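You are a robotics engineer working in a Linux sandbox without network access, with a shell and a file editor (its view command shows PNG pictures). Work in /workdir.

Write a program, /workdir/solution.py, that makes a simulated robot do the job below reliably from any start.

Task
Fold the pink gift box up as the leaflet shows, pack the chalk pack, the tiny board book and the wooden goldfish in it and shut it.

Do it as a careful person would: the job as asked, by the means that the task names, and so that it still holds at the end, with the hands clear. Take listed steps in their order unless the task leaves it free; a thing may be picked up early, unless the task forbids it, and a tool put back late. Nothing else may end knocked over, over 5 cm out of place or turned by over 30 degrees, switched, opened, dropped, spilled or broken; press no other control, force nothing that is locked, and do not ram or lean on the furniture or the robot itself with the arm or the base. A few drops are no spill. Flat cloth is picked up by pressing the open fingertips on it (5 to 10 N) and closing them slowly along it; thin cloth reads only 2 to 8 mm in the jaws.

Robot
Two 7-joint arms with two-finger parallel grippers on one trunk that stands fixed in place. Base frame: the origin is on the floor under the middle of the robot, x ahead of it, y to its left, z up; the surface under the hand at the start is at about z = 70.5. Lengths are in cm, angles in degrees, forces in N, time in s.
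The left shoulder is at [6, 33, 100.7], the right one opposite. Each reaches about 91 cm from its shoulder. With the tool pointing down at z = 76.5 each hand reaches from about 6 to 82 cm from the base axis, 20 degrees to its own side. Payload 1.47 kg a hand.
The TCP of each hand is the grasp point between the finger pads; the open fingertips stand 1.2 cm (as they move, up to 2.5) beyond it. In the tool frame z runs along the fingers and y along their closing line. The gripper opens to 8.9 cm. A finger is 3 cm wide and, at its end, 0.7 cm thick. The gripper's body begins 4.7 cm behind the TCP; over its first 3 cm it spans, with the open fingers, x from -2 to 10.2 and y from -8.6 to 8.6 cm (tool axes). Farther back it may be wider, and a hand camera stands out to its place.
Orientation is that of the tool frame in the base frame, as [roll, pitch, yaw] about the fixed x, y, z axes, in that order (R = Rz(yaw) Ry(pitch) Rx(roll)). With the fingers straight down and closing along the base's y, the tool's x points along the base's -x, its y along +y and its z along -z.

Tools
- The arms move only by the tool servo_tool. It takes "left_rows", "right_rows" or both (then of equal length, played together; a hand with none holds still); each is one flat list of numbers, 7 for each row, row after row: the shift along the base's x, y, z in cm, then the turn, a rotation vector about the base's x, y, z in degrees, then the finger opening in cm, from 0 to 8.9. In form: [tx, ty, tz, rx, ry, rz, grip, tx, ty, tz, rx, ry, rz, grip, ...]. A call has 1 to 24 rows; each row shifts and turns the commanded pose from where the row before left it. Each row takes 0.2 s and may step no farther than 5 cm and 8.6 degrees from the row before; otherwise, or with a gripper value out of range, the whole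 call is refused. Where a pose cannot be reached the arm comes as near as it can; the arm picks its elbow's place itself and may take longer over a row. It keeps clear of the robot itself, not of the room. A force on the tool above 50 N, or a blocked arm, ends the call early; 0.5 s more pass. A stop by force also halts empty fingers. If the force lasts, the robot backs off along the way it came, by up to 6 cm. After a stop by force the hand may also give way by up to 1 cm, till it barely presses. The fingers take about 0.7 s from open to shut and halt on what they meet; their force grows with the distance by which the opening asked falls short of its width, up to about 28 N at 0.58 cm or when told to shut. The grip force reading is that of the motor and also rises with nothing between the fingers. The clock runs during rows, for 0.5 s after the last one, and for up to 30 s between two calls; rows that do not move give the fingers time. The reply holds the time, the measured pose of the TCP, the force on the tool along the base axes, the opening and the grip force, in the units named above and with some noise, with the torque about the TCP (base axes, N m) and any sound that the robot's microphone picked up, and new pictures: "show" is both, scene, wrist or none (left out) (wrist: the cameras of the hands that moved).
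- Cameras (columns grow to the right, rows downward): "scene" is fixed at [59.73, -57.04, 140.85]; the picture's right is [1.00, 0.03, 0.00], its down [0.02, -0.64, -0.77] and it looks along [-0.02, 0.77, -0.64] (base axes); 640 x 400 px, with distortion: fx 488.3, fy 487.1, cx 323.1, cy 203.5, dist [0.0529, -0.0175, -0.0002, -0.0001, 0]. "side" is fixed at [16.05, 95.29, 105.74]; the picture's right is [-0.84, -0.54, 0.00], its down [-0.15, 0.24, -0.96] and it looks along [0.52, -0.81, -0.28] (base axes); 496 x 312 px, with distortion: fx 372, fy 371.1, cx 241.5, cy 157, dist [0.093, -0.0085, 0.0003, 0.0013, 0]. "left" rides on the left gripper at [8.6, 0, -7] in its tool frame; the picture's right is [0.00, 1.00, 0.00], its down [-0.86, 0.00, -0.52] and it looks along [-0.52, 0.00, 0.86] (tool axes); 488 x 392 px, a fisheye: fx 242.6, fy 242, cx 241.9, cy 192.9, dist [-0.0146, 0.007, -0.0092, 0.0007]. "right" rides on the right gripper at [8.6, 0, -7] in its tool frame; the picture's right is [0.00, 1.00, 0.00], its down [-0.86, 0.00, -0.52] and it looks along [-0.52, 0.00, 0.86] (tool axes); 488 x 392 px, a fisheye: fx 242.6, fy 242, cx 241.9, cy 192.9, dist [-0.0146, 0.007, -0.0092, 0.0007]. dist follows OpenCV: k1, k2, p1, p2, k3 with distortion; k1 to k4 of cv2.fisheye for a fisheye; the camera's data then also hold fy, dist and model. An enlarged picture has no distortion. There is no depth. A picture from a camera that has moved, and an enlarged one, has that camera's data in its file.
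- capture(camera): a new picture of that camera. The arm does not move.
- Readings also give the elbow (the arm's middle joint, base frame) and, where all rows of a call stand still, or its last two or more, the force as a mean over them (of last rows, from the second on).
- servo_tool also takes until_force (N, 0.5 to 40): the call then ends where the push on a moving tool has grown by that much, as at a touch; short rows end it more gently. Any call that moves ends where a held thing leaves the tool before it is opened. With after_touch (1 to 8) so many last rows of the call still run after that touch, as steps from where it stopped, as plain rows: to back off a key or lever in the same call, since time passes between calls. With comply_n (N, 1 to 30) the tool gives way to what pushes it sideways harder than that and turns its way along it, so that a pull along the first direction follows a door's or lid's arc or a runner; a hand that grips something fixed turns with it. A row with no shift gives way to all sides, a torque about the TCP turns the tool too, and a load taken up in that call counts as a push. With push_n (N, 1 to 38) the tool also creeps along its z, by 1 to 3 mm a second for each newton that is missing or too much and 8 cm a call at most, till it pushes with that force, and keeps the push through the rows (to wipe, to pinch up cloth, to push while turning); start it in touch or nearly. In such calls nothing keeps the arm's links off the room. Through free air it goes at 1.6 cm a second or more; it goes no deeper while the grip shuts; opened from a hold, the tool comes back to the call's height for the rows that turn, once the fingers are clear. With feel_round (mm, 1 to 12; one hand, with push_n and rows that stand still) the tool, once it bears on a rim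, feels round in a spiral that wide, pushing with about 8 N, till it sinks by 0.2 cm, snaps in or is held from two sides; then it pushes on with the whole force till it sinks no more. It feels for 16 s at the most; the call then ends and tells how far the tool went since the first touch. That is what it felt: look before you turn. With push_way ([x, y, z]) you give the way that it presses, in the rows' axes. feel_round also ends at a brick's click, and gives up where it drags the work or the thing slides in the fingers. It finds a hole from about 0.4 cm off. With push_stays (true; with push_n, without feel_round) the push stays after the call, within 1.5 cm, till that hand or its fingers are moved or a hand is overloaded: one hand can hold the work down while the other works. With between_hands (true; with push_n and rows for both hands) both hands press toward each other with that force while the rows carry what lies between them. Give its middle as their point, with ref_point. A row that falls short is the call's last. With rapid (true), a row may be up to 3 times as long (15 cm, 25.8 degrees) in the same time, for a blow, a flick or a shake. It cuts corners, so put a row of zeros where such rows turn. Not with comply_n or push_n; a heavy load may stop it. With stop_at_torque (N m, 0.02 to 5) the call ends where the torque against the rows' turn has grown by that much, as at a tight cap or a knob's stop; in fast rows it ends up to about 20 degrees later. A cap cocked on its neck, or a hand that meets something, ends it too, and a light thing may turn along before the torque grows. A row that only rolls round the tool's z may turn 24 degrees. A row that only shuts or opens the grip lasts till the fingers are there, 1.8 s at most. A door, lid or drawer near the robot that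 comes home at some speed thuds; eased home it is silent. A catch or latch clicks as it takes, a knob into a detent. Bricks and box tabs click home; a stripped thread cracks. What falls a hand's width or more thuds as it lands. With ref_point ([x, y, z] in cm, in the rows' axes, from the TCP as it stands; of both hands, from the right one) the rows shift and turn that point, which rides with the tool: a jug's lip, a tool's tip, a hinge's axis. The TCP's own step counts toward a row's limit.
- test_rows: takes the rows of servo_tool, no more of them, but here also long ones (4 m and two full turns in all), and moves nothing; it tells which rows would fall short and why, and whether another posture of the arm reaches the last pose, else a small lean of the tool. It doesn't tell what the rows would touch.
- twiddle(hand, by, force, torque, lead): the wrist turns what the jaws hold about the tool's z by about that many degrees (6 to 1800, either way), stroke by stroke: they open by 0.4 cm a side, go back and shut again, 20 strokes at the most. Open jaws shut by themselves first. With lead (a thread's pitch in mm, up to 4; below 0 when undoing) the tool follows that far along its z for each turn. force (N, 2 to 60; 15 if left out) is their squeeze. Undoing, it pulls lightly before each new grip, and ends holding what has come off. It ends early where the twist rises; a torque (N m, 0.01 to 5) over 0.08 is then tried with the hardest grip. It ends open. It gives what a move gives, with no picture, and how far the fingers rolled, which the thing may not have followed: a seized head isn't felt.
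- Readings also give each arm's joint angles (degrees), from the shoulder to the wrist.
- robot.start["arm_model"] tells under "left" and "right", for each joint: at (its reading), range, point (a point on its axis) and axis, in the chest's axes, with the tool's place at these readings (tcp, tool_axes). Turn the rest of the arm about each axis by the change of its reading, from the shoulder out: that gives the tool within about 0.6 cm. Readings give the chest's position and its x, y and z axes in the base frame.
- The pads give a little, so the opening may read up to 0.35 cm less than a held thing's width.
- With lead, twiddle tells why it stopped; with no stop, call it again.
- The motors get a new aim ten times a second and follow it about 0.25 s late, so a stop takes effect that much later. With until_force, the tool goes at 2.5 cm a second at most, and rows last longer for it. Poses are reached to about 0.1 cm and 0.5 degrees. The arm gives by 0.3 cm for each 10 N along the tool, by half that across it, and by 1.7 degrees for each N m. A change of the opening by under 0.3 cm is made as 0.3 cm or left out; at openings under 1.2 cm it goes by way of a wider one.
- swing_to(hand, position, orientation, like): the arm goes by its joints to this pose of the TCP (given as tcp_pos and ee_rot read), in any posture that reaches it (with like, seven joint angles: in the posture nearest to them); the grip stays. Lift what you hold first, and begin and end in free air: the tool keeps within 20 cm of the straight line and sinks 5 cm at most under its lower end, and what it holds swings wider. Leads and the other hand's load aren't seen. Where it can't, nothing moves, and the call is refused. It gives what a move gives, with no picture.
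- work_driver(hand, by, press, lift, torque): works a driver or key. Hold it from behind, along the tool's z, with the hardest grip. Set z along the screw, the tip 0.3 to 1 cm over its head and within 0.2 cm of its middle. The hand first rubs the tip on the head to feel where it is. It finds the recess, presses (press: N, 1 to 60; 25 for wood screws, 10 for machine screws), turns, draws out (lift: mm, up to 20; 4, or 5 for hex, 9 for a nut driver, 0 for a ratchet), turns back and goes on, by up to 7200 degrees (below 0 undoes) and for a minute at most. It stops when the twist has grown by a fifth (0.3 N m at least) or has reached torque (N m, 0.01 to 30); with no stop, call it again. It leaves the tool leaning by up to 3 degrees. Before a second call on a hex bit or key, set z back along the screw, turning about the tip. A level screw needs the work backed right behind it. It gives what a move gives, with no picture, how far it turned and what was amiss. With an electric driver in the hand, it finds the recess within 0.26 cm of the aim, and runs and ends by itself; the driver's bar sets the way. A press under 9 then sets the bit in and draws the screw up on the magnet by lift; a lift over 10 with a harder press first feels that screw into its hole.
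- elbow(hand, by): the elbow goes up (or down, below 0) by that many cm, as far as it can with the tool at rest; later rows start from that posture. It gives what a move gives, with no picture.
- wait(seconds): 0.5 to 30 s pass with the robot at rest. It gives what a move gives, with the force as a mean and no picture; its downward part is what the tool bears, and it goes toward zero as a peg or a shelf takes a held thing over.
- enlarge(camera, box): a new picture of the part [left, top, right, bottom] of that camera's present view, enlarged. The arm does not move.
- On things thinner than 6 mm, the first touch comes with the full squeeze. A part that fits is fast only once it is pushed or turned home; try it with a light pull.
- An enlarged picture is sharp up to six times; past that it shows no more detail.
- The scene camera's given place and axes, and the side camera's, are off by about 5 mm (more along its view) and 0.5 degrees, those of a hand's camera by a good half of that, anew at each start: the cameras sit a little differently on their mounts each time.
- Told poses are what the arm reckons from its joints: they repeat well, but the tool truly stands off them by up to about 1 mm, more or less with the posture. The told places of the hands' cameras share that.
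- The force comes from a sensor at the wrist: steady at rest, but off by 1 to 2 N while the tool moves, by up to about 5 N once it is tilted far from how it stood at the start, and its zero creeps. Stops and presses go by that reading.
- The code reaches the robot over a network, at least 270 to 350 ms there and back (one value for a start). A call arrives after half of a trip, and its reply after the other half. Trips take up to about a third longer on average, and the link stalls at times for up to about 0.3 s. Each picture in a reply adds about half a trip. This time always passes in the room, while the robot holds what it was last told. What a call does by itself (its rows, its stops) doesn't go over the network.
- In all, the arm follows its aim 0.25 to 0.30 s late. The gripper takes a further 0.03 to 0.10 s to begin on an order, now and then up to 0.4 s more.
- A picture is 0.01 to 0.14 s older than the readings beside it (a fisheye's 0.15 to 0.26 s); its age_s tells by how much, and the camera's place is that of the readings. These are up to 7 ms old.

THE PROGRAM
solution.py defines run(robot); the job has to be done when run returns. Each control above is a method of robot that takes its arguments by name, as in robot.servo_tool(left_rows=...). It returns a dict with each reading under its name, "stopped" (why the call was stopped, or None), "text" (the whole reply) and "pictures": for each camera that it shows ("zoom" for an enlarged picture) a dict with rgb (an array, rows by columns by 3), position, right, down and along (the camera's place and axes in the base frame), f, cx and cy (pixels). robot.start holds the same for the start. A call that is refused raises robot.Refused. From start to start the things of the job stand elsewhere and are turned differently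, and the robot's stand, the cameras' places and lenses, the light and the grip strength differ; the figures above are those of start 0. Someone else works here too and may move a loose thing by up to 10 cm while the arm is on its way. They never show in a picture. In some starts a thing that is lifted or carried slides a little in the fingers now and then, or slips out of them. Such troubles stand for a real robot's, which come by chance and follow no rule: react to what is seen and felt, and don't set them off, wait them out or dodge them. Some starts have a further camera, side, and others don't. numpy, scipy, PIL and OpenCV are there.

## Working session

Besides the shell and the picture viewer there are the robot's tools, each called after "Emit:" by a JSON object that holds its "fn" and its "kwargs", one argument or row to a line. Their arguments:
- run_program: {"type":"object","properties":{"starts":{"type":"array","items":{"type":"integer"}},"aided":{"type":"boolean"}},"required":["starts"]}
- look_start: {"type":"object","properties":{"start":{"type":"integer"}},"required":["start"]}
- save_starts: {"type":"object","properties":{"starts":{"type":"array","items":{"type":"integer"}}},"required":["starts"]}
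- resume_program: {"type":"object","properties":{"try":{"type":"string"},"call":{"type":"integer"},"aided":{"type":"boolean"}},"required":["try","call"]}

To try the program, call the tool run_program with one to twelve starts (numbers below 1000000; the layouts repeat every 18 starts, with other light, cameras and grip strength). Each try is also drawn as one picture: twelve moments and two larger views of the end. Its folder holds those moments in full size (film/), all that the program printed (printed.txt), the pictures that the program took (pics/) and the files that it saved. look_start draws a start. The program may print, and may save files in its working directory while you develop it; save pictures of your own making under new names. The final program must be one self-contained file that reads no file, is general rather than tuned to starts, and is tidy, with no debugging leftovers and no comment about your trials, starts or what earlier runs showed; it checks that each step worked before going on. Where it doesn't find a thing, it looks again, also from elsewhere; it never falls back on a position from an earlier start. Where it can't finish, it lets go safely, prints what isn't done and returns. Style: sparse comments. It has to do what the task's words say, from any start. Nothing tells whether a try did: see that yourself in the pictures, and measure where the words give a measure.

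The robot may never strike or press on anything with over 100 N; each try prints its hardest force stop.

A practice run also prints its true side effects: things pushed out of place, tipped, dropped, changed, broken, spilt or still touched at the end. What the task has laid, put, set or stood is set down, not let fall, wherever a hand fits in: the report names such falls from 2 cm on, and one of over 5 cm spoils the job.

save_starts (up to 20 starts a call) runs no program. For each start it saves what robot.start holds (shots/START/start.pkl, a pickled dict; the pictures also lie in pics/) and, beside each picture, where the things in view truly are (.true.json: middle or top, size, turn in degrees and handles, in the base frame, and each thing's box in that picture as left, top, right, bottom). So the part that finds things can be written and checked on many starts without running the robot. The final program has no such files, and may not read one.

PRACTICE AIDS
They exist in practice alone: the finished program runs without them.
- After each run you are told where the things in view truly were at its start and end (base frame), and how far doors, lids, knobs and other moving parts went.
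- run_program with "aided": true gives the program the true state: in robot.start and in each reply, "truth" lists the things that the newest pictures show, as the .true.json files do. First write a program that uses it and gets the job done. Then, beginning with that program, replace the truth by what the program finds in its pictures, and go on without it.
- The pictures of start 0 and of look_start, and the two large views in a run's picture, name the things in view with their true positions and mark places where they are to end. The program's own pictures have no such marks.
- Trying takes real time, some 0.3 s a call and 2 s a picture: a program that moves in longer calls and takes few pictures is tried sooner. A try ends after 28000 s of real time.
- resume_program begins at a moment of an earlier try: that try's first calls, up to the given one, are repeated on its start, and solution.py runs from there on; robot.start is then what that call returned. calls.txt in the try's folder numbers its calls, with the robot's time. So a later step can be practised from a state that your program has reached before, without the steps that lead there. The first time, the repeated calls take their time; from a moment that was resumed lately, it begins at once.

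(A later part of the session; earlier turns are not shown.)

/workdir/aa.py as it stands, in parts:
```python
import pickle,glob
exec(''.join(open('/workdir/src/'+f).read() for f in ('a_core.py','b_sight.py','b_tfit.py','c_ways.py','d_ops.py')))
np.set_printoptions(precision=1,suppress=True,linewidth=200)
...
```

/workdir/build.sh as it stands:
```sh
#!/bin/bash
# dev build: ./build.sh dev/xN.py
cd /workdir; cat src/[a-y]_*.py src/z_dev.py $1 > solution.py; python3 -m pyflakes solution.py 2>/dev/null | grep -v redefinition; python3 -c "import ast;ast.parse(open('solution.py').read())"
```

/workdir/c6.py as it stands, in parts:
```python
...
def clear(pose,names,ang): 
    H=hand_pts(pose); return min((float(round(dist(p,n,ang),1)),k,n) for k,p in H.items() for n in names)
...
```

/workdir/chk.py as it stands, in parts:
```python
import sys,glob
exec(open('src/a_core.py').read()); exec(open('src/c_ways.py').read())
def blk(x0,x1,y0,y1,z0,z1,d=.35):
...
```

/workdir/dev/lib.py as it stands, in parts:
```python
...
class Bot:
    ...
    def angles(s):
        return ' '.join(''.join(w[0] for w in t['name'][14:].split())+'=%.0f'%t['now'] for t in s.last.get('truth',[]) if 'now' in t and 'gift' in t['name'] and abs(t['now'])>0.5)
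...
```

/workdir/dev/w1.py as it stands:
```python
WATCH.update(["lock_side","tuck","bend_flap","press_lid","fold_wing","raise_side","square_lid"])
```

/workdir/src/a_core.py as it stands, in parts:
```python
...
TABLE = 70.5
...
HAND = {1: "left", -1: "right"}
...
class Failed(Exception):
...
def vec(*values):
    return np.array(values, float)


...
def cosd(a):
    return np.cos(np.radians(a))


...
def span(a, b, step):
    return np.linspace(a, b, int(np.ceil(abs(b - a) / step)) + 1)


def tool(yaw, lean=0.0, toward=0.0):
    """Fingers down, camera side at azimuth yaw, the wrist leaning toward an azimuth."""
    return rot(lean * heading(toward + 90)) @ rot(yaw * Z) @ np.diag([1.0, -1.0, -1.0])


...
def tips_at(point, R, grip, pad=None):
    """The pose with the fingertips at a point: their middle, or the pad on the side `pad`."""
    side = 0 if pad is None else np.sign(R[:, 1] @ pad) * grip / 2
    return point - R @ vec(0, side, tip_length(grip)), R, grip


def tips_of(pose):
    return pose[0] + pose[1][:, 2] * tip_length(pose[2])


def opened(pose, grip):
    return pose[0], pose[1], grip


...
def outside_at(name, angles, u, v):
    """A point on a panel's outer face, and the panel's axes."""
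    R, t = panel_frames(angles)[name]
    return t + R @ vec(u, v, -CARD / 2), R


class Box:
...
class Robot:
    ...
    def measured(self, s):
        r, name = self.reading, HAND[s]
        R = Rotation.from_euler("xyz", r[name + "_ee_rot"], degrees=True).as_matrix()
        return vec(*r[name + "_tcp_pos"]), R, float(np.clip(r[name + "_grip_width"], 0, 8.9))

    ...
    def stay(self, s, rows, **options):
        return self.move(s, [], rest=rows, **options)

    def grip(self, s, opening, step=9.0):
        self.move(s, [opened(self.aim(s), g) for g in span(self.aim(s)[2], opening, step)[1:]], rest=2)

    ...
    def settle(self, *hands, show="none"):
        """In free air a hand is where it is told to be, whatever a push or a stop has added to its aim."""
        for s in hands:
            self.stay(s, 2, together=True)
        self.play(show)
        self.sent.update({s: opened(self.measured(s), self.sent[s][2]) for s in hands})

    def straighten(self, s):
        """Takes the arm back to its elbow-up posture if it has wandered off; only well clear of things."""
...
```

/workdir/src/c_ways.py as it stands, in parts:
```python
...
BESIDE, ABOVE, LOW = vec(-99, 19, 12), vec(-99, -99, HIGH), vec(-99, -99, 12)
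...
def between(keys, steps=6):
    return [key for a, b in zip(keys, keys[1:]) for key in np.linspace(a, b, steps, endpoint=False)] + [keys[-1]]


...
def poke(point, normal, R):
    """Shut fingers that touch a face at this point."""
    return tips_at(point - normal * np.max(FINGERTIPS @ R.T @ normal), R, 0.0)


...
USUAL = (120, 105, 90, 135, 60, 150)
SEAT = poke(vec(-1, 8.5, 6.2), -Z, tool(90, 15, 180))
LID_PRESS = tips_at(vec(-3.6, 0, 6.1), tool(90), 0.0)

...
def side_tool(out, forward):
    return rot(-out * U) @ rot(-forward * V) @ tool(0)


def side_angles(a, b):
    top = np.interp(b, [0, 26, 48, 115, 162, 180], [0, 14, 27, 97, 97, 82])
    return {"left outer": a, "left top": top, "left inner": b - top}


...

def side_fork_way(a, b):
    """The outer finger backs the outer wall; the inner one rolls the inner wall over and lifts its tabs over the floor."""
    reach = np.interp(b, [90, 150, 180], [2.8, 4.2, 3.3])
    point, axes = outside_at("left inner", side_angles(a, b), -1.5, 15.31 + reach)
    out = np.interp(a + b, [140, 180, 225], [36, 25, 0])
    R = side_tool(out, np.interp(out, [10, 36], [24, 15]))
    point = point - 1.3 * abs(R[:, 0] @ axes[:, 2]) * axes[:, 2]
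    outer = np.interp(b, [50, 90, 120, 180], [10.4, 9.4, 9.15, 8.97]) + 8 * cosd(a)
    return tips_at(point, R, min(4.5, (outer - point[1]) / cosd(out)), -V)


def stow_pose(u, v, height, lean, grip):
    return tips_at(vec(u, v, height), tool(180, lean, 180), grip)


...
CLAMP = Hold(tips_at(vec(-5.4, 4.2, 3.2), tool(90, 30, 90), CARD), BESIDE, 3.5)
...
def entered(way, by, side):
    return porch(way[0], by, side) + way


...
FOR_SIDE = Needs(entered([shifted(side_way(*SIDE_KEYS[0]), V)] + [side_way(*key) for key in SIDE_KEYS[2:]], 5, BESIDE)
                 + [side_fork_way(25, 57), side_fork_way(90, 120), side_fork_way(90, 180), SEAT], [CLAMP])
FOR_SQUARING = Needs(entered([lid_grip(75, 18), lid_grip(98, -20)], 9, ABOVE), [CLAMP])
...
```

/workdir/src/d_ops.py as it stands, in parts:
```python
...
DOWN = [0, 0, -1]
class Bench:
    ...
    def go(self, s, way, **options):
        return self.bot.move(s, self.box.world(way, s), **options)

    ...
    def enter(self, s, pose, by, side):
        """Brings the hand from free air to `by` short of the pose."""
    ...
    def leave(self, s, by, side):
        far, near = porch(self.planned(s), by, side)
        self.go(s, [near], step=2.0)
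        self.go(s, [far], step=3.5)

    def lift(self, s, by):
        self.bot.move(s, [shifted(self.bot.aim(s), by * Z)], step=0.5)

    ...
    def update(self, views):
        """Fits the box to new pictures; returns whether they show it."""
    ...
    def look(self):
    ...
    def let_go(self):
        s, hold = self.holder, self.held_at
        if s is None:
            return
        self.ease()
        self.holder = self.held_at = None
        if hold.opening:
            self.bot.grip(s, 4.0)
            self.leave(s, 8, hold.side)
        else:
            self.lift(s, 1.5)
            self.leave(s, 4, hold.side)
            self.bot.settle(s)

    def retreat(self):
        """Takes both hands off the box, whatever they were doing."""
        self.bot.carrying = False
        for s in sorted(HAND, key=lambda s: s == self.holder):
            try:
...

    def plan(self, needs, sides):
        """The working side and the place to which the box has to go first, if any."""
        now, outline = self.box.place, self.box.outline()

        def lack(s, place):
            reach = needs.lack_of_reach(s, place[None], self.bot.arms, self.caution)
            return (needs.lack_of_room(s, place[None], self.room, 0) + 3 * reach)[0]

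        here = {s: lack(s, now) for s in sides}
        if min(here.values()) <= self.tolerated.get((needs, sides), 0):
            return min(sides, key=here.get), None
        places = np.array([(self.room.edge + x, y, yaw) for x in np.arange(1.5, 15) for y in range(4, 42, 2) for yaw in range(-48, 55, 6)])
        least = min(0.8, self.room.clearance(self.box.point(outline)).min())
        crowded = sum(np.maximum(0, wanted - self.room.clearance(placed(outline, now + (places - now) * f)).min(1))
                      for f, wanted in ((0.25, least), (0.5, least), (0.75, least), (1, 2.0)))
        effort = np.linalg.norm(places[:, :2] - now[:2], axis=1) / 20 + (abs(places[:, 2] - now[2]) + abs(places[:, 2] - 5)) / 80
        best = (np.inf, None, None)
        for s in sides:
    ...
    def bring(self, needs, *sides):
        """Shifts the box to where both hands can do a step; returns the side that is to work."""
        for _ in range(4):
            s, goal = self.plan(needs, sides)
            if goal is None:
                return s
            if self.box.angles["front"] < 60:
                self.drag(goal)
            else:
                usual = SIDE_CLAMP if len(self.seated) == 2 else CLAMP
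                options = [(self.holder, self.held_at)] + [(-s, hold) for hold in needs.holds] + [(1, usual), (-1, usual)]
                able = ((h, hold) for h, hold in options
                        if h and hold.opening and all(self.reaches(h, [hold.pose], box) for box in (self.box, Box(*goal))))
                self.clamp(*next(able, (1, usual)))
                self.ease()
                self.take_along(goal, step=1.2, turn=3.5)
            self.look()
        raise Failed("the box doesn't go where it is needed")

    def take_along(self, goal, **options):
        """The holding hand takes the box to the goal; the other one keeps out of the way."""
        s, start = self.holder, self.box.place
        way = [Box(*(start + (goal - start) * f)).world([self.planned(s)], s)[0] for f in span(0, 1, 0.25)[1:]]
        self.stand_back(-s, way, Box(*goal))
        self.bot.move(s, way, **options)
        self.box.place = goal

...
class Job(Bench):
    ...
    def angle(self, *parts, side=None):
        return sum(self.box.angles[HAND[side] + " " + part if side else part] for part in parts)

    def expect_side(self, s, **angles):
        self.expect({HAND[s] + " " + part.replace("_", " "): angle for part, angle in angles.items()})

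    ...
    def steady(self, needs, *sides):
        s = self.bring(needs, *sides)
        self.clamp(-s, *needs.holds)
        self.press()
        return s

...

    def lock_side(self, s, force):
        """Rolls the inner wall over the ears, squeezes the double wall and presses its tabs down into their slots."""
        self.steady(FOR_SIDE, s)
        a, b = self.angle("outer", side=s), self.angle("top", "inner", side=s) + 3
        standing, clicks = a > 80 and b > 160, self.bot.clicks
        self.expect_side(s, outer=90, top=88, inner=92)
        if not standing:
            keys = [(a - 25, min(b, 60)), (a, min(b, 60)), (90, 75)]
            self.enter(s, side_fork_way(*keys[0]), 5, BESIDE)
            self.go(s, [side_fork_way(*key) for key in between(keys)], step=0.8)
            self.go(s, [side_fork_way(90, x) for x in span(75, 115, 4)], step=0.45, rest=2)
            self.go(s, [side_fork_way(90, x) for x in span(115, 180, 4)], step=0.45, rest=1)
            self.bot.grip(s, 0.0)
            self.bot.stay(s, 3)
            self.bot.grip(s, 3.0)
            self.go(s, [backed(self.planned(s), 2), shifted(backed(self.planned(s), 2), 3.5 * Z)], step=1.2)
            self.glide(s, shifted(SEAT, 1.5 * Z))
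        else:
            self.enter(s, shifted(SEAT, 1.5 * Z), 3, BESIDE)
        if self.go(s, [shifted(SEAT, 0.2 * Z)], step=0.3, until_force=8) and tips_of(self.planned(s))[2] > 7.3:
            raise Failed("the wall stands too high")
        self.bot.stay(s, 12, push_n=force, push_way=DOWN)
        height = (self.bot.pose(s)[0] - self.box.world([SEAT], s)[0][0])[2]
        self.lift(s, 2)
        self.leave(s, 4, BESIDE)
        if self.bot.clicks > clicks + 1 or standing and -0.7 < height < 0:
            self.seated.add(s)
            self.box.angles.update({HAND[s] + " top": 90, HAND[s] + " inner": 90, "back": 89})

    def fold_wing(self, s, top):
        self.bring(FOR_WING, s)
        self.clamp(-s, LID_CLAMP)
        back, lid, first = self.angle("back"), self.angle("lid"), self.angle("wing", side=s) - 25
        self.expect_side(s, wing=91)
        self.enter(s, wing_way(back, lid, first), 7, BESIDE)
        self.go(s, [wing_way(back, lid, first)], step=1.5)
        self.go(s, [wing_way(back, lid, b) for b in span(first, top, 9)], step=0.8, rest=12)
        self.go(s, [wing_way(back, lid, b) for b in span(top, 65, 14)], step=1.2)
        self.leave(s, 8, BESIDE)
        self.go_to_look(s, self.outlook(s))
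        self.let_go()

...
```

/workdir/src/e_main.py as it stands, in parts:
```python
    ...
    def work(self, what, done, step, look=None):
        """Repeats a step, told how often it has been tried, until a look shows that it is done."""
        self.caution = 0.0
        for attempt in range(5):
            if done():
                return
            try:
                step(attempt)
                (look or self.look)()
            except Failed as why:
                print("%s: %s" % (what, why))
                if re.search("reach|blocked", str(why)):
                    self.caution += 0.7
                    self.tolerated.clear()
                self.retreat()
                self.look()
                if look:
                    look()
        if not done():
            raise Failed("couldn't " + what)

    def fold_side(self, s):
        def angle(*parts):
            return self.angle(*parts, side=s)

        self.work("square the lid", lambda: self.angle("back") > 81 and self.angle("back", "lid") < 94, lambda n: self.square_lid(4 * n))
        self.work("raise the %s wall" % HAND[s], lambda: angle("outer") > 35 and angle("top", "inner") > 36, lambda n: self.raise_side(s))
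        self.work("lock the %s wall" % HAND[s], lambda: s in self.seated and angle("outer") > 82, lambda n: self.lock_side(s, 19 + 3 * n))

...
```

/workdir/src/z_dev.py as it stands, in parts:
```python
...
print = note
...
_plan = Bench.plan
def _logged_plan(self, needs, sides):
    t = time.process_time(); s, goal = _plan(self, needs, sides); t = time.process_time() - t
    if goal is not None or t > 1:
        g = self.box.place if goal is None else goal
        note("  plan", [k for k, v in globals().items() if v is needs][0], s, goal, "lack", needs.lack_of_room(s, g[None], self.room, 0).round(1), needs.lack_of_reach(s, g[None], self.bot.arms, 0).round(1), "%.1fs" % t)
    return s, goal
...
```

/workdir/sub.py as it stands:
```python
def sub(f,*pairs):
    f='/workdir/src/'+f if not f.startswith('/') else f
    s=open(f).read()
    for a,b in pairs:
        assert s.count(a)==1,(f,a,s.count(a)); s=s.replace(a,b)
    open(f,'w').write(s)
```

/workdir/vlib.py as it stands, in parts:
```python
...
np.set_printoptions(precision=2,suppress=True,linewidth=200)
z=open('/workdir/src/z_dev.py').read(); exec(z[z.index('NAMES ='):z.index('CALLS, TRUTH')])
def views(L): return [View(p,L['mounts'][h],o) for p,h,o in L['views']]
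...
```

```bash
cd /workdir; cat > t3.py <<'E'
from sub import sub
import re
s=open('src/c_ways.py').read()
a=s.index('def side_fork_way'); b=s.index('def stow_pose')
s=s[:a]+'''def side_fork_way(a, b):
    """The outer finger backs the outer wall while the inner one rolls the inner wall over; the palm ends above their top."""
    point, axes = outside_at("left inner", side_angles(a, b), 1.5, 15.31 + np.interp(b, [90, 150, 180], [2.8, 3.9, 3.1]))
    R = side_tool(np.interp(a + b, [140, 180, 225], [36, 25, 0]), 40)
    point = point - 1.3 * abs(R[:, 0] @ axes[:, 2]) * axes[:, 2]
    outer = np.interp(b, [50, 90, 120, 180], [10.4, 9.4, 9.15, 8.98]) + 8 * cosd(a)
    return tips_at(point, R, min(4.5, (outer - point[1]) / abs(R[1, 1])), -V)


'''+s[b:]
open('src/c_ways.py','w').write(s)
sub('c_ways.py',('SEAT = poke(vec(-1, 8.5, 6.2), -Z, tool(90, 15, 180))\n',''),
('''side_fork_way(90, 120), side_fork_way(90, 180), SEAT], [CLAMP])''','''side_fork_way(90, 120)] + entered([side_fork_way(90, 180)], 6, BESIDE), [CLAMP])'''))
s=open('src/d_ops.py').read()
a=s.index('    def lock_side'); b=s.index('    def fold_wing')
s=s[:a]+'''    def lock_side(self, s, force):
        """Rolls the inner wall over the ears; while the fingers hold the double wall, the palm presses its tabs home."""
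        self.steady(FOR_SIDE, s)
        a, b = self.angle("outer", side=s), self.angle("top", "inner", side=s) + 3
        standing, clicks, shut = a > 80 and b > 160, self.bot.clicks, side_fork_way(90, 180)
        self.seated.discard(s)
        self.expect_side(s, outer=90, top=88, inner=92)
        if standing:
            self.enter(s, opened(shut, 3.2), 6, BESIDE)
            self.go(s, [opened(shut, 3.2), shut], step=1.0, rest=3)
        else:
            keys = [(a - 25, min(b, 60)), (a, min(b, 60)), (90, 75)]
            self.enter(s, side_fork_way(*keys[0]), 5, BESIDE)
            self.go(s, [side_fork_way(*key) for key in between(keys)], step=0.8)
            self.go(s, [side_fork_way(90, x) for x in span(75, 180, 4.5)], step=0.45, rest=2)
        self.bot.stay(s, 15, push_n=force, push_way=DOWN)
        self.lift(s, 0.8)
        self.bot.settle(s)
        self.bot.grip(s, 3.0)
        self.leave(s, 8, BESIDE)
        if self.bot.clicks > clicks + 1 or standing:
            self.seated.add(s)
            self.box.angles.update({HAND[s] + " top": 90, HAND[s] + " inner": 90, "back": 89})

'''+s[b:]
open('src/d_ops.py','w').write(s)
sub('d_ops.py',
('''                self.bot.settle(s)
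            except Failed:
                self.bot.sent[s] = self.bot.measured(s)
''','''                self.bot.settle(s)
            except Failed:
                self.bot.sent[s] = self.bot.measured(s)
            if tips_of(self.bot.measured(s))[2] > TABLE + 20:
                self.bot.straighten(s)
'''),
('''    def plan(self, needs, sides):''','''    def plan(self, needs, sides, slack=0.0):'''),
("<= self.tolerated.get((needs, sides), 0):","<= self.tolerated.get((needs, sides), 0) + slack:"),
('''        for _ in range(4):
            s, goal = self.plan(needs, sides)''','''        for slack in (0, 0.2, 0.7, 1.5):
            s, goal = self.plan(needs, sides, slack)'''),
('''        """The holding hand takes the box to the goal; the other one keeps out of the way."""''',
 '''        """The holding hand takes the box to the goal, turning it early; the other one keeps out of the way."""'''),
("Box(*(start + (goal - start) * f))","Box(*(start + (goal - start) * (f, f, min(1, 2 * f))))"),
)
sub('e_main.py',
('''        self.caution = 0.0
        for attempt in range(5):
            if done():
                return
            try:
                step(attempt)
                (look or self.look)()
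            except Failed as why:
                print("%s: %s" % (what, why))
                if re.search("reach|blocked", str(why)):
                    self.caution += 0.7
                    self.tolerated.clear()
                self.retreat()
                self.look()
                if look:
                    look()
        if not done():
            raise Failed("couldn't " + what)
''','''        self.caution, troubled = 0.0, False
        for attempt in range(6):
            try:
                if troubled:
                    self.retreat()
                    self.look()
                    if look:
                        look()
                    troubled = False
                if done():
                    return
                if attempt < 5:
                    step(attempt)
                    (look or self.look)()
            except Failed as why:
                print("%s: %s" % (what, why))
                troubled = True
                if re.search("reach|blocked", str(why)):
                    self.caution += 0.7
                    self.tolerated.clear()
        raise Failed("couldn't " + what)
'''),("19 + 3 * n","26 + 2 * n"))
sub('z_dev.py',("def _logged_plan(self, needs, sides):","def _logged_plan(self, needs, sides, *a):"),("_plan(self, needs, sides); t","_plan(self, needs, sides, *a); t"))
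E
python3 t3.py; (python3 dry.py 0 16 5 -c > /tmp/da.txt 2>&1 &  python3 dry.py 10 7 -c > /tmp/db.txt 2>&1 ; wait); cat /tmp/da.txt /tmp/db.txt | sed 's/lack \[0.\] \[0.\]//; s/plan FOR_//; s/[0-9.]*s$//' | tr -s ' ' | tr '\n' ' ' | sed 's/==/\n==/g'
```

```text
== 0 [57. 29. 20.] edge 40.5 FRONT -1 [44. 30. 30.]   BACK 1 [44. 36. 6.]   EARS -1 [48. 36. -6.]   EARS 1 [48. 34. 12.]   SIDE 1 [51. 34. 6.]   SIDE -1 [ 49. 34. -12.]   PACKING -1 [48. 22. 0.]   SHUTTING -1 [49. 22. 12.]  END n 233 t 947  
== 16 [46. 30. 10.] edge 35 FRONT -1 [41.5 20. 12. ]   EARS 1 [42.5 20. 6. ]   SIDE 1 [49.5 16. -6. ]   SIDE -1 [ 47.5 16. -12. ]   WING 1 [47.5 16. 0. ]   SHUTTING 1 [45.5 14. 0. ]  END n 220 t 899 tuck/back_up/enter/glide/glide r room -0.5; tuck/back_up/enter r room -0.5; let_go/leave r room -0.5; look/go_to_look/glide r room -0.5 
== 5 [63. 33. 9.] edge 50 FRONT 1 [54.5 32. -6. ]   BACK 1 [51.5 26. 12. ]   EARS -1 [ 57.5 26. -12. ] lack [1.3] [0.]   EARS 1 [55.5 32. 18. ] lack [1.2] [0.]   SQUARING 1 [57.5 34. 6. ]   PACKING -1 [57.5 20. 24. ]   WING -1 [57.5 22. -6. ]   WING 1 [56.5 20. 12. ]   SHUTTING 1 [ 58.5 28. -36. ] lack [2.2] [0.]  END n 242 t 975 fold_ears r room -0.1 
== 10 [62. 17. 18.] edge 45 FRONT -1 [52.5 16. 6. ]   BACK 1 [48.5 18. 6. ]   EARS -1 [51.5 18. 0. ]   WING 1 [52.5 18. 6. ]   SHUTTING 1 [ 54.5 16. -18. ]  END n 221 t 905  
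== 7 [ 60. 22. -38.] edge 40.5 FRONT -1 [48. 20. 0.]   SIDE 1 [51. 20. 0.]   SIDE -1 [51. 24. 0.]   PACKING -1 [49. 22. 6.]   SHUTTING 1 [ 49. 22. -12.]  END n 222 t 900 fold_wing/enter/glide/glide r room -0.5; fold_wing r room -0.5 
```

```bash
cd /workdir; ./build.sh dev/w1.py
```

```text
(no output)
```

Emit:
{"fn": "run_program", "kwargs": {
  "starts": [0,7,16,10],
  "aided": true
}}

```text
start 0: the program ran to its end; ended at 1065 s after 396 calls; force stops 0; side effects: none; picture: runs/067_start0/film.png
truly, at the start (base frame, cm): pink gift box middle [57.1, 28.6, 70.6], turned -70.0 degrees; chalk pack middle [59.8, -0.3, 71.9], turned -95.0 degrees; pink gift box inside top [57.4, 28.8, 70.8], turned -70.0 degrees; tiny board book middle [55.2, -11.1, 71.9], turned -78.0 degrees; wooden goldfish middle [50.9, 0.1, 71.9], turned -82.0 degrees; wooden play tray middle [55.2, -6.6, 71.2], turned -90.0 degrees; pink gift box left front ear middle [45.7, 36.0, 70.6], turned to -0.0 degrees (shut 90.0, open 0.0); pink gift box left outer wall middle [53.0, 39.6, 70.6], turned to -0.0 degrees (shut 90.0, open 0.0); pink gift box front wall middle [49.3, 25.8, 70.6], turned to 0.0 degrees (shut 90.0, open 0.0); pink gift box left wall top middle [51.9, 42.7, 70.6], turned to 0.0 degrees (shut 90.0, open 0.0); pink gift box left inner wall middle [50.8, 45.7, 70.6], turned to 0.0 degrees (shut 90.0, open 0.0); pink gift box left back ear middle [61.0, 41.6, 70.6], turned to 0.0 degrees (shut 90.0, open 0.0); pink gift box back wall middle [64.9, 31.5, 70.6], turned to -0.0 degrees (shut 90.0, open 0.0); pink gift box right front ear middle [53.2, 15.6, 70.6], turned to -0.0 degrees (shut 90.0, open 0.0); pink gift box right inner wall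 middle [63.3, 11.6, 70.6], turned to 0.0 degrees (shut 90.0, open 0.0); pink gift box right outer wall middle [61.1, 17.6, 70.6], turned to -0.0 degrees (shut 90.0, open 0.0)
truly, at the end (base frame, cm): pink gift box middle [48.8, 20.0, 70.6], turned -75.0 degrees; chalk pack middle [48.6, 25.0, 71.6], turned 13.0 degrees; pink gift box inside top [49.2, 20.1, 70.8], turned -75.0 degrees; tiny board book middle [49.8, 19.8, 71.6], turned 12.0 degrees; wooden goldfish middle [51.1, 14.8, 71.6], turned -151.0 degrees; pink gift box tuck flap middle [44.5, 18.8, 83.4], turned to 56.0 degrees (shut 90.0, open 0.0); pink gift box right lid wing middle [51.0, 12.5, 78.7], turned to 87.7 degrees (shut 90.0, open 0.0); pink gift box left lid wing middle [47.0, 27.4, 78.7], turned to 91.4 degrees (shut 90.0, open 0.0); pink gift box lid middle [50.5, 20.4, 80.2], turned to 44.8 degrees (shut 90.0, open 0.0); pink gift box right wall top middle [51.0, 11.7, 76.5], turned to 87.7 degrees (shut 90.0, open 0.0); pink gift box left wall top middle [46.6, 28.2, 76.5], turned to 88.6 degrees (shut 90.0, open 0.0); pink gift box right front ear middle [48.1, 11.0, 73.4], turned to 89.5 degrees (shut 90.0, open 0.0); pink gift box left front ear middle [43.7, 27.4, 73.4], turned to 89.5 degrees (shut 90.0, open 0.0); pink gift box front wall middle [43.6, 18.6, 73.5], turned to 90.2 degrees (shut 90.0, open 0.0); pink gift box right inner wall middle [50.9, 12.1, 73.6], turned to 91.5 degrees (shut 90.0, open 0.0); pink gift box right outer wall middle [51.1, 11.4, 73.6], turned to 89.5 degrees (shut 90.0, open 0.0)
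truly, parts that move: pink gift box left front ear turns from 90 (shut) to 0 (open) degrees: -0 at the start, -8.4 to 134.5 on the way, 89.5 at the end; pink gift box left outer wall turns from 90 (shut) to 0 (open) degrees: -0 at the start, -0 to 90.4 on the way, 89.5 at the end; pink gift box front wall turns from 90 (shut) to 0 (open) degrees: 0 at the start, 0 to 138.9 on the way, 90.2 at the end; pink gift box left wall top turns from 90 (shut) to 0 (open) degrees: 0 at the start, 0 to 89.9 on the way, 88.6 at the end; pink gift box left inner wall turns from 90 (shut) to 0 (open) degrees: 0 at the start, 0 to 116.3 on the way, 90.7 at the end; pink gift box left back ear turns from 90 (shut) to 0 (open) degrees: 0 at the start, -0.9 to 126.3 on the way, 89.5 at the end; pink gift box back wall turns from 90 (shut) to 0 (open) degrees: -0 at the start, -0 to 141.1 on the way, 90 at the end; pink gift box right front ear turns from 90 (shut) to 0 (open) degrees: -0 at the start, -8.4 to 93.6 on the way, 89.5 at the end

start 7: the program ran to its end; ended at 205 s after 81 calls; force stops 0; side effects: none; picture: runs/067_start7/film.png
truly, at the start (base frame, cm): pink gift box middle [59.5, 21.7, 70.6], turned -128.0 degrees; chalk pack middle [61.4, -17.4, 71.9], turned -93.0 degrees; pink gift box inside top [59.8, 21.4, 70.8], turned -128.0 degrees; tiny board book middle [57.1, -28.3, 71.9], turned -76.0 degrees; wooden goldfish middle [52.5, -17.3, 71.9], turned -80.0 degrees; wooden play tray middle [56.9, -23.8, 71.2], turned -88.0 degrees; blue cylinder block middle [80.8, -24.3, 72.4], turned -73.0 degrees; blue stacking ring middle [78.5, -12.0, 71.4], turned -90.0 degrees; pink gift box right front ear middle [46.3, 18.3, 70.6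], turned to -0.0 degrees (shut 90.0, open 0.0); pink gift box right wall top middle [50.2, 9.9, 70.6], turned to 0.0 degrees (shut 90.0, open 0.0); pink gift box right outer wall middle [52.2, 12.5, 70.6], turned to -0.0 degrees (shut 90.0, open 0.0); red cube block middle [83.0, -19.0, 72.1], turned -90.0 degrees; pink gift box right inner wall middle [48.2, 7.5, 70.6], turned to 0.0 degrees (shut 90.0, open 0.0); yellow triangle block middle [83.5, -29.3, 72.4], turned -56.0 degrees; green hexagon block middle [80.8, -34.9, 72.4], turned -39.0 degrees; pink gift box right lid wing middle [66.3, 3.7, 70.6], turned to 0.0 degrees (shut 90.0, open 0.0)
truly, at the end (base frame, cm): pink gift box middle [47.7, 20.5, 70.6], turned -106.0 degrees; chalk pack middle [61.4, -17.4, 71.9], turned -93.0 degrees; pink gift box inside top [48.1, 20.4, 70.8], turned -106.0 degrees; tiny board book middle [57.1, -28.3, 71.9], turned -76.0 degrees; wooden goldfish middle [52.5, -17.3, 71.9], turned -80.0 degrees; pink gift box right front ear middle [36.9, 12.4, 70.7], turned to 0.0 degrees (shut 90.0, open 0.0); pink gift box right outer wall middle [44.4, 9.3, 70.7], turned to 0.0 degrees (shut 90.0, open 0.0); pink gift box right wall top middle [43.5, 6.2, 70.7], turned to -0.0 degrees (shut 90.0, open 0.0); pink gift box left front ear middle [43.0, 33.3, 70.7], turned to 0.0 degrees (shut 90.0, open 0.0); pink gift box left outer wall middle [51.0, 31.8, 70.7], turned to 0.0 degrees (shut 90.0, open 0.0); pink gift box right inner wall middle [42.6, 3.1, 70.7], turned to -0.0 degrees (shut 90.0, open 0.0); pink gift box left wall top middle [52.0, 34.9, 70.7], turned to -0.0 degrees (shut 90.0, open 0.0); pink gift box front wall middle [39.8, 22.9, 70.7], turned to 0.0 degrees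 (shut 90.0, open 0.0); pink gift box left inner wall middle [52.8, 38.0, 70.7], turned to -0.0 degrees (shut 90.0, open 0.0); pink gift box right back ear middle [52.5, 7.8, 70.7], turned to 0.0 degrees (shut 90.0, open 0.0); pink gift box left back ear middle [58.6, 28.7, 70.7], turned to 0.0 degrees (shut 90.0, open 0.0)
truly, parts that move: pink gift box right front ear turns from 90 (shut) to 0 (open) degrees: -0 at the start, -0 to -0 on the way, 0 at the end; pink gift box right wall top turns from 90 (shut) to 0 (open) degrees: 0 at the start, 0 to 0 on the way, -0 at the end; pink gift box right outer wall turns from 90 (shut) to 0 (open) degrees: -0 at the start, -0 to 0.2 on the way, 0 at the end; pink gift box right inner wall turns from 90 (shut) to 0 (open) degrees: 0 at the start, 0 to 0 on the way, -0 at the end; pink gift box right lid wing turns from 90 (shut) to 0 (open) degrees: 0 at the start, 0 to 0 on the way, 0 at the end; pink gift box front wall turns from 90 (shut) to 0 (open) degrees: 0 at the start, 0 to 0 on the way, 0 at the end; pink gift box left front ear turns from 90 (shut) to 0 (open) degrees: -0 at the start, -0 to -0 on the way, 0 at the end; pink gift box left outer wall turns from 90 (shut) to 0 (open) degrees: -0 at the start, -0 to -0 on the way, 0 at the end

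start 16: the program ran to its end; ended at 755 s after 241 calls; force stops 0; side effects: none; picture: runs/067_start16/film.png
truly, at the start (base frame, cm): pink gift box middle [46.2, 30.3, 70.6], turned -80.0 degrees; chalk pack middle [47.8, -29.0, 71.9], turned 82.0 degrees; pink gift box inside top [46.6, 30.4, 70.8], turned -80.0 degrees; tiny board book middle [53.0, -18.6, 71.9], turned 99.0 degrees; wooden goldfish middle [56.7, -29.9, 71.9], turned 95.0 degrees; wooden play tray middle [52.8, -23.1, 71.2], turned 87.0 degrees; pink gift box right outer wall middle [48.4, 18.8, 70.6], turned to -0.0 degrees (shut 90.0, open 0.0); pink gift box back wall middle [54.4, 31.8, 70.6], turned to -0.0 degrees (shut 90.0, open 0.0); glockenspiel mallet middle [66.2, -37.0, 71.3], turned -90.0 degrees; green hexagon block middle [75.8, -19.9, 72.4], turned -39.0 degrees; pink gift box right back ear middle [56.2, 21.1, 70.6], turned to 0.0 degrees (shut 90.0, open 0.0); pink gift box right wall top middle [49.0, 15.6, 70.6], turned to 0.0 degrees (shut 90.0, open 0.0); pink gift box front wall middle [38.1, 28.8, 70.6], turned to 0.0 degrees (shut 90.0, open 0.0); pink gift box right front ear middle [40.2, 18.1, 70.6], turned to -0.0 degrees (shut 90.0, open 0.0); toy glockenspiel middle [75.0, -37.0, 71.8], turned -90.0 degrees; pink gift box right inner wall middle [49.5, 12.4, 70.6], turned to 0.0 degrees (shut 90.0, open 0.0)
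truly, at the end (base frame, cm): pink gift box middle [48.7, 23.4, 70.6], turned -101.0 degrees; chalk pack middle [47.8, -29.0, 71.9], turned 82.0 degrees; pink gift box inside top [49.0, 23.3, 70.8], turned -101.0 degrees; tiny board book middle [53.0, -18.6, 71.9], turned 99.0 degrees; wooden goldfish middle [56.7, -29.9, 71.9], turned 95.0 degrees; pink gift box tuck flap middle [55.8, 22.0, 89.4], turned to -1.0 degrees (shut 90.0, open 0.0); pink gift box left lid wing middle [55.2, 31.1, 81.8], turned to 57.1 degrees (shut 90.0, open 0.0); pink gift box right lid wing middle [53.2, 12.5, 81.7], turned to 0.1 degrees (shut 90.0, open 0.0); pink gift box left inner wall middle [50.6, 32.9, 76.8], turned to 75.8 degrees (shut 90.0, open 0.0); pink gift box left wall top middle [51.1, 35.5, 75.6], turned to 33.0 degrees (shut 90.0, open 0.0); pink gift box lid middle [55.2, 22.1, 81.6], turned to 4.2 degrees (shut 90.0, open 0.0); pink gift box left front ear middle [47.0, 32.6, 73.7], turned to 86.1 degrees (shut 90.0, open 0.0); pink gift box right front ear middle [43.5, 15.6, 73.7], turned to 84.8 degrees (shut 90.0, open 0.0); pink gift box left outer wall middle [50.8, 33.8, 73.0], turned to 52.8 degrees (shut 90.0, open 0.0); pink gift box left back ear middle [53.8, 31.2, 73.7], turned to 86.1 degrees (shut 90.0, open 0.0); pink gift box right back ear middle [50.3, 14.0, 73.7], turned to 81.4 degrees (shut 90.0, open 0.0)
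truly, parts that move: pink gift box right outer wall turns from 90 (shut) to 0 (open) degrees: -0 at the start, -0 to 3.3 on the way, 0.4 at the end; pink gift box back wall turns from 90 (shut) to 0 (open) degrees: -0 at the start, -0 to 142 on the way, 81.6 at the end; pink gift box right back ear turns from 90 (shut) to 0 (open) degrees: 0 at the start, -12.2 to 148.3 on the way, 81.4 at the end; pink gift box right wall top turns from 90 (shut) to 0 (open) degrees: 0 at the start, 0 to 0.1 on the way, 0.1 at the end; pink gift box front wall turns from 90 (shut) to 0 (open) degrees: 0 at the start, 0 to 140.1 on the way, 81.6 at the end; pink gift box right front ear turns from 90 (shut) to 0 (open) degrees: -0 at the start, -11 to 87.5 on the way, 84.8 at the end; pink gift box right inner wall turns from 90 (shut) to 0 (open) degrees: 0 at the start, 0 to 0.1 on the way, 0.1 at the end; pink gift box left back ear turns from 90 (shut) to 0 (open) degrees: 0 at the start, -0.8 to 114.7 on the way, 86.1 at the end

start 10: the program ran to its end; ended at 1022 s after 380 calls; force stops 0; side effects: none; picture: runs/067_start10/film.png
truly, at the start (base frame, cm): pink gift box middle [61.6, 17.0, 70.6], turned -72.0 degrees; chalk pack middle [59.1, -30.6, 71.9], turned 88.0 degrees; pink gift box inside top [62.0, 17.2, 70.8], turned -72.0 degrees; tiny board book middle [63.0, -19.6, 71.9], turned 105.0 degrees; wooden goldfish middle [68.0, -30.5, 71.9], turned 101.0 degrees; pink gift box front wall middle [53.8, 14.5, 70.6], turned to 0.0 degrees (shut 90.0, open 0.0); pink gift box left front ear middle [50.5, 24.8, 70.6], turned to -0.0 degrees (shut 90.0, open 0.0); pink gift box right front ear middle [57.2, 4.2, 70.6], turned to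 -0.0 degrees (shut 90.0, open 0.0); wooden play tray middle [63.3, -24.1, 71.2], turned 93.0 degrees; pink gift box left outer wall middle [58.0, 28.2, 70.6], turned to -0.0 degrees (shut 90.0, open 0.0); pink gift box left wall top middle [57.0, 31.3, 70.6], turned to 0.0 degrees (shut 90.0, open 0.0); pink gift box left inner wall middle [56.0, 34.3, 70.6], turned to 0.0 degrees (shut 90.0, open 0.0); pink gift box right outer wall middle [65.3, 5.9, 70.6], turned to -0.0 degrees (shut 90.0, open 0.0); pink gift box right wall top middle [66.3, 2.8, 70.6], turned to 0.0 degrees (shut 90.0, open 0.0); pink gift box back wall middle [69.5, 19.6, 70.6], turned to -0.0 degrees (shut 90.0, open 0.0); pink gift box left back ear middle [66.0, 29.9, 70.6], turned to 0.0 degrees (shut 90.0, open 0.0)
truly, at the end (base frame, cm): pink gift box middle [56.9, 13.3, 70.6], turned -118.0 degrees; chalk pack middle [59.9, 17.0, 71.6], turned 153.0 degrees; pink gift box inside top [57.2, 13.2, 70.8], turned -118.0 degrees; tiny board book middle [57.1, 12.5, 71.6], turned 153.0 degrees; wooden goldfish middle [55.3, 8.0, 71.6], turned 166.0 degrees; pink gift box right wall top middle [52.9, 5.8, 76.5], turned to 87.9 degrees (shut 90.0, open 0.0); pink gift box left wall top middle [60.8, 20.9, 76.5], turned to 90.1 degrees (shut 90.0, open 0.0); pink gift box lid middle [57.0, 13.3, 76.6], turned to 87.8 degrees (shut 90.0, open 0.0); pink gift box right lid wing middle [53.2, 6.5, 74.5], turned to 88.8 degrees (shut 90.0, open 0.0); pink gift box left lid wing middle [60.4, 20.1, 74.5], turned to 92.7 degrees (shut 90.0, open 0.0); pink gift box right front ear middle [50.2, 7.2, 73.4], turned to 89.5 degrees (shut 90.0, open 0.0); pink gift box left front ear middle [58.1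, 22.3, 73.4], turned to 89.5 degrees (shut 90.0, open 0.0); pink gift box right outer wall middle [52.7, 5.5, 73.6], turned to 89.5 degrees (shut 90.0, open 0.0); pink gift box right inner wall middle [53.1, 6.1, 73.6], turned to 91.3 degrees (shut 90.0, open 0.0); pink gift box left inner wall middle [60.6, 20.5, 73.6], turned to 89.2 degrees (shut 90.0, open 0.0); pink gift box left outer wall middle [61.0, 21.2, 73.6], turned to 89.5 degrees (shut 90.0, open 0.0)
truly, parts that move: pink gift box front wall turns from 90 (shut) to 0 (open) degrees: 0 at the start, 0 to 141.8 on the way, 89.9 at the end; pink gift box left front ear turns from 90 (shut) to 0 (open) degrees: -0 at the start, -14.6 to 144.5 on the way, 89.5 at the end; pink gift box right front ear turns from 90 (shut) to 0 (open) degrees: -0 at the start, -14.6 to 90 on the way, 89.5 at the end; pink gift box left outer wall turns from 90 (shut) to 0 (open) degrees: -0 at the start, -0 to 90.4 on the way, 89.5 at the end; pink gift box left wall top turns from 90 (shut) to 0 (open) degrees: 0 at the start, 0 to 91.2 on the way, 90.1 at the end; pink gift box left inner wall turns from 90 (shut) to 0 (open) degrees: 0 at the start, 0 to 109.5 on the way, 89.2 at the end; pink gift box right outer wall turns from 90 (shut) to 0 (open) degrees: -0 at the start, -0 to 90.4 on the way, 89.5 at the end; pink gift box right wall top turns from 90 (shut) to 0 (open) degrees: 0 at the start, 0 to 99.3 on the way, 87.9 at the end
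```

```bash
cd /workdir; cat > lb <<'E'
#!/bin/bash
# brief logs: steps that were repeated, troubles, NET, end
cd /workdir; for d in $(ls -d runs/* | tail -${1:-1}); do echo "== $d"; grep -E "^# .* [1-9] n|NET|UNSEEN|stopped|^[a-zA-Z]|  toy|lack \[[1-9]|   !" $d/log.txt | grep -v "^calibrate 0.00\|^survey" | cut -c1-230; echo "swings $(grep -c swing $d/log.txt) plans $(grep -c '  plan' $d/log.txt)"; done
E
chmod +x lb; ./lb 4
```

```text
== runs/067_start0
   ! 166 look/views:980 ['heard: click, click']
# lock the left wall 1 n 168 t 499.4
   ! 222 lock_side:1363 ['heard: click, click']
  toy wooden goldfish n 260 [48.73 18.29  3.18  7.04  3.61] ([48.3, 18.2, 71.6], 7)
# tuck the flap in 1 n 370 t 1004.0
tuck the flap in: the fingers meet something on their way in
# tuck the flap in 2 n 380 t 1028.5
   ! 381 tuck/back_up/bring/clamp/pinch:1082 ['left hand out of reach, approached as far as the arm can: row 4 (row 4: joint 4 at its end (1 is at the shoulder); short by 1.4 cm']
tuck the flap in: the left hand can't reach
# tuck the flap in 3 n 388 t 1044.9
   ! 389 tuck/back_up/bring/clamp/pinch:1082 ["left hand out of reach, approached as far as the arm can: row 12 (row 12: the arm would meet the robot's body; short by 1.8 cm and"]
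tuck the flap in: the left hand can't reach
   ! 391 retreat:1138 ['left hand out of reach, approached as far as the arm can: row 5 (row 5: joint 4 at its end (1 is at the shoulder); short by 2.1 cm']
exit
END n 396 t 1064.3
swings 5 plans 11
== runs/067_start10
   ! 155 lock_side:1363 ['heard: click, click']
 look 25 n 210 [54.1 17.9 -5.6] d [-0.2 -0.2  0.3] lt=96(90) rbe=87 ri=92(107) ro=89 rt=90 err [ 0.11  0.14 -0.57] NET ['right inner']  1.0s
# lock the right wall 1 n 212 t 593.2
   ! 217 lock_side:1363 ['heard: click, click']
 look 27 n 235 [53.9 17.8 -5.6] d [-0.3 -0.3 -0.1] lbe=86 lt=96(90) rt=100(89) err [ 0.   -0.03  0.46] NET ['right top']  0.2s
shut the lid: the fingers meet something on their way in
END n 380 t 1020.9
swings 6 plans 8
== runs/067_start16
  toy chalk pack n 2 [ 48.15 -28.81  81.87   7.71   4.28] ([47.8, -29.0, 71.9], 82)
   ! 93 look/views:980 ['right hand out of reach, approached as far as the arm can: row 10 (row 10: joint 1 at its end (1 is at the shoulder); short by 0.5']
fold the right ears: the right hand can't reach
 look 16 n 126 [ 44.1  24.  -12. ] d [-0.   0.   0.3] back=84(84) lid=-2(2) err [ 0.03 -0.04 -0.25] NET []  5.4s
 look 17 n 133 [ 48.5  23.9 -12.3] d [-0.2 -0.1 -0.3] back=84(79) err [0.25 0.1  0.31] NET []  5.5s
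# lock the left wall 1 n 165 t 529.6
# lock the left wall 2 n 178 t 574.9
 look 21 n 193 [ 48.7  23.7 -12.3] d [ 0.   0.4 -0.1] back=75(80) li=92(73) lo=90 lt=88 err [-0.03 -0.37  0.09] NET ['left inner']  8.5s
# lock the left wall 3 n 193 t 622.1
 look 22 n 205 [ 48.7  23.4 -12.3] d [ 0.  -0.3  0. ] back=89(82) li=90(76) lo=90 lt=90 err [ 0.    0.3  -0.02] NET ['left inner']  8.7s
raise the right wall: the fingers meet something on their way in
 look 23 n 217 [ 48.6  23.5 -11.1] d [-0.1  0.1  1.1] back=89 lo=90(53) lt=90(33) lw=0(57) err [ 0.1  -0.1  -1.15] NET ['left wing', 'left top', 'left outer']  9.2s
# raise the right wall 1 n 217 t 699.8
raise the right wall: the fingers meet something on their way in
# raise the right wall 2 n 225 t 723.8
raise the right wall: the fingers meet something on their way in
# raise the right wall 3 n 233 t 739.5
raise the right wall: the fingers meet something on their way in
exit
END n 241 t 753.4
swings 4 plans 3
== runs/067_start7
  toy wooden goldfish n 2 [ 52.59 -16.88  93.37   6.84   3.36] ([52.5, -17.3, 71.9], 100)
fold the front wall: the box doesn't go where it is needed
   ! 37 look/go_to_look:993 ['left hand out of reach, approached as far as the arm can: row 4 (row 4: the arm would meet the other arm; short by 0.8 cm and 7.0 ']
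fold the front wall: the left hand can't reach
# fold the front wall 2 n 45 t 115.5
fold the front wall: the box doesn't go where it is needed
   ! 73 look/go_to_look:993 ['left hand out of reach, approached as far as the arm can: row 5 (row 5: joint 7 at its end (1 is at the shoulder); short by 0.7 cm']
fold the front wall: the left hand can't reach
exit
END n 81 t 204.1
swings 3 plans 8
```

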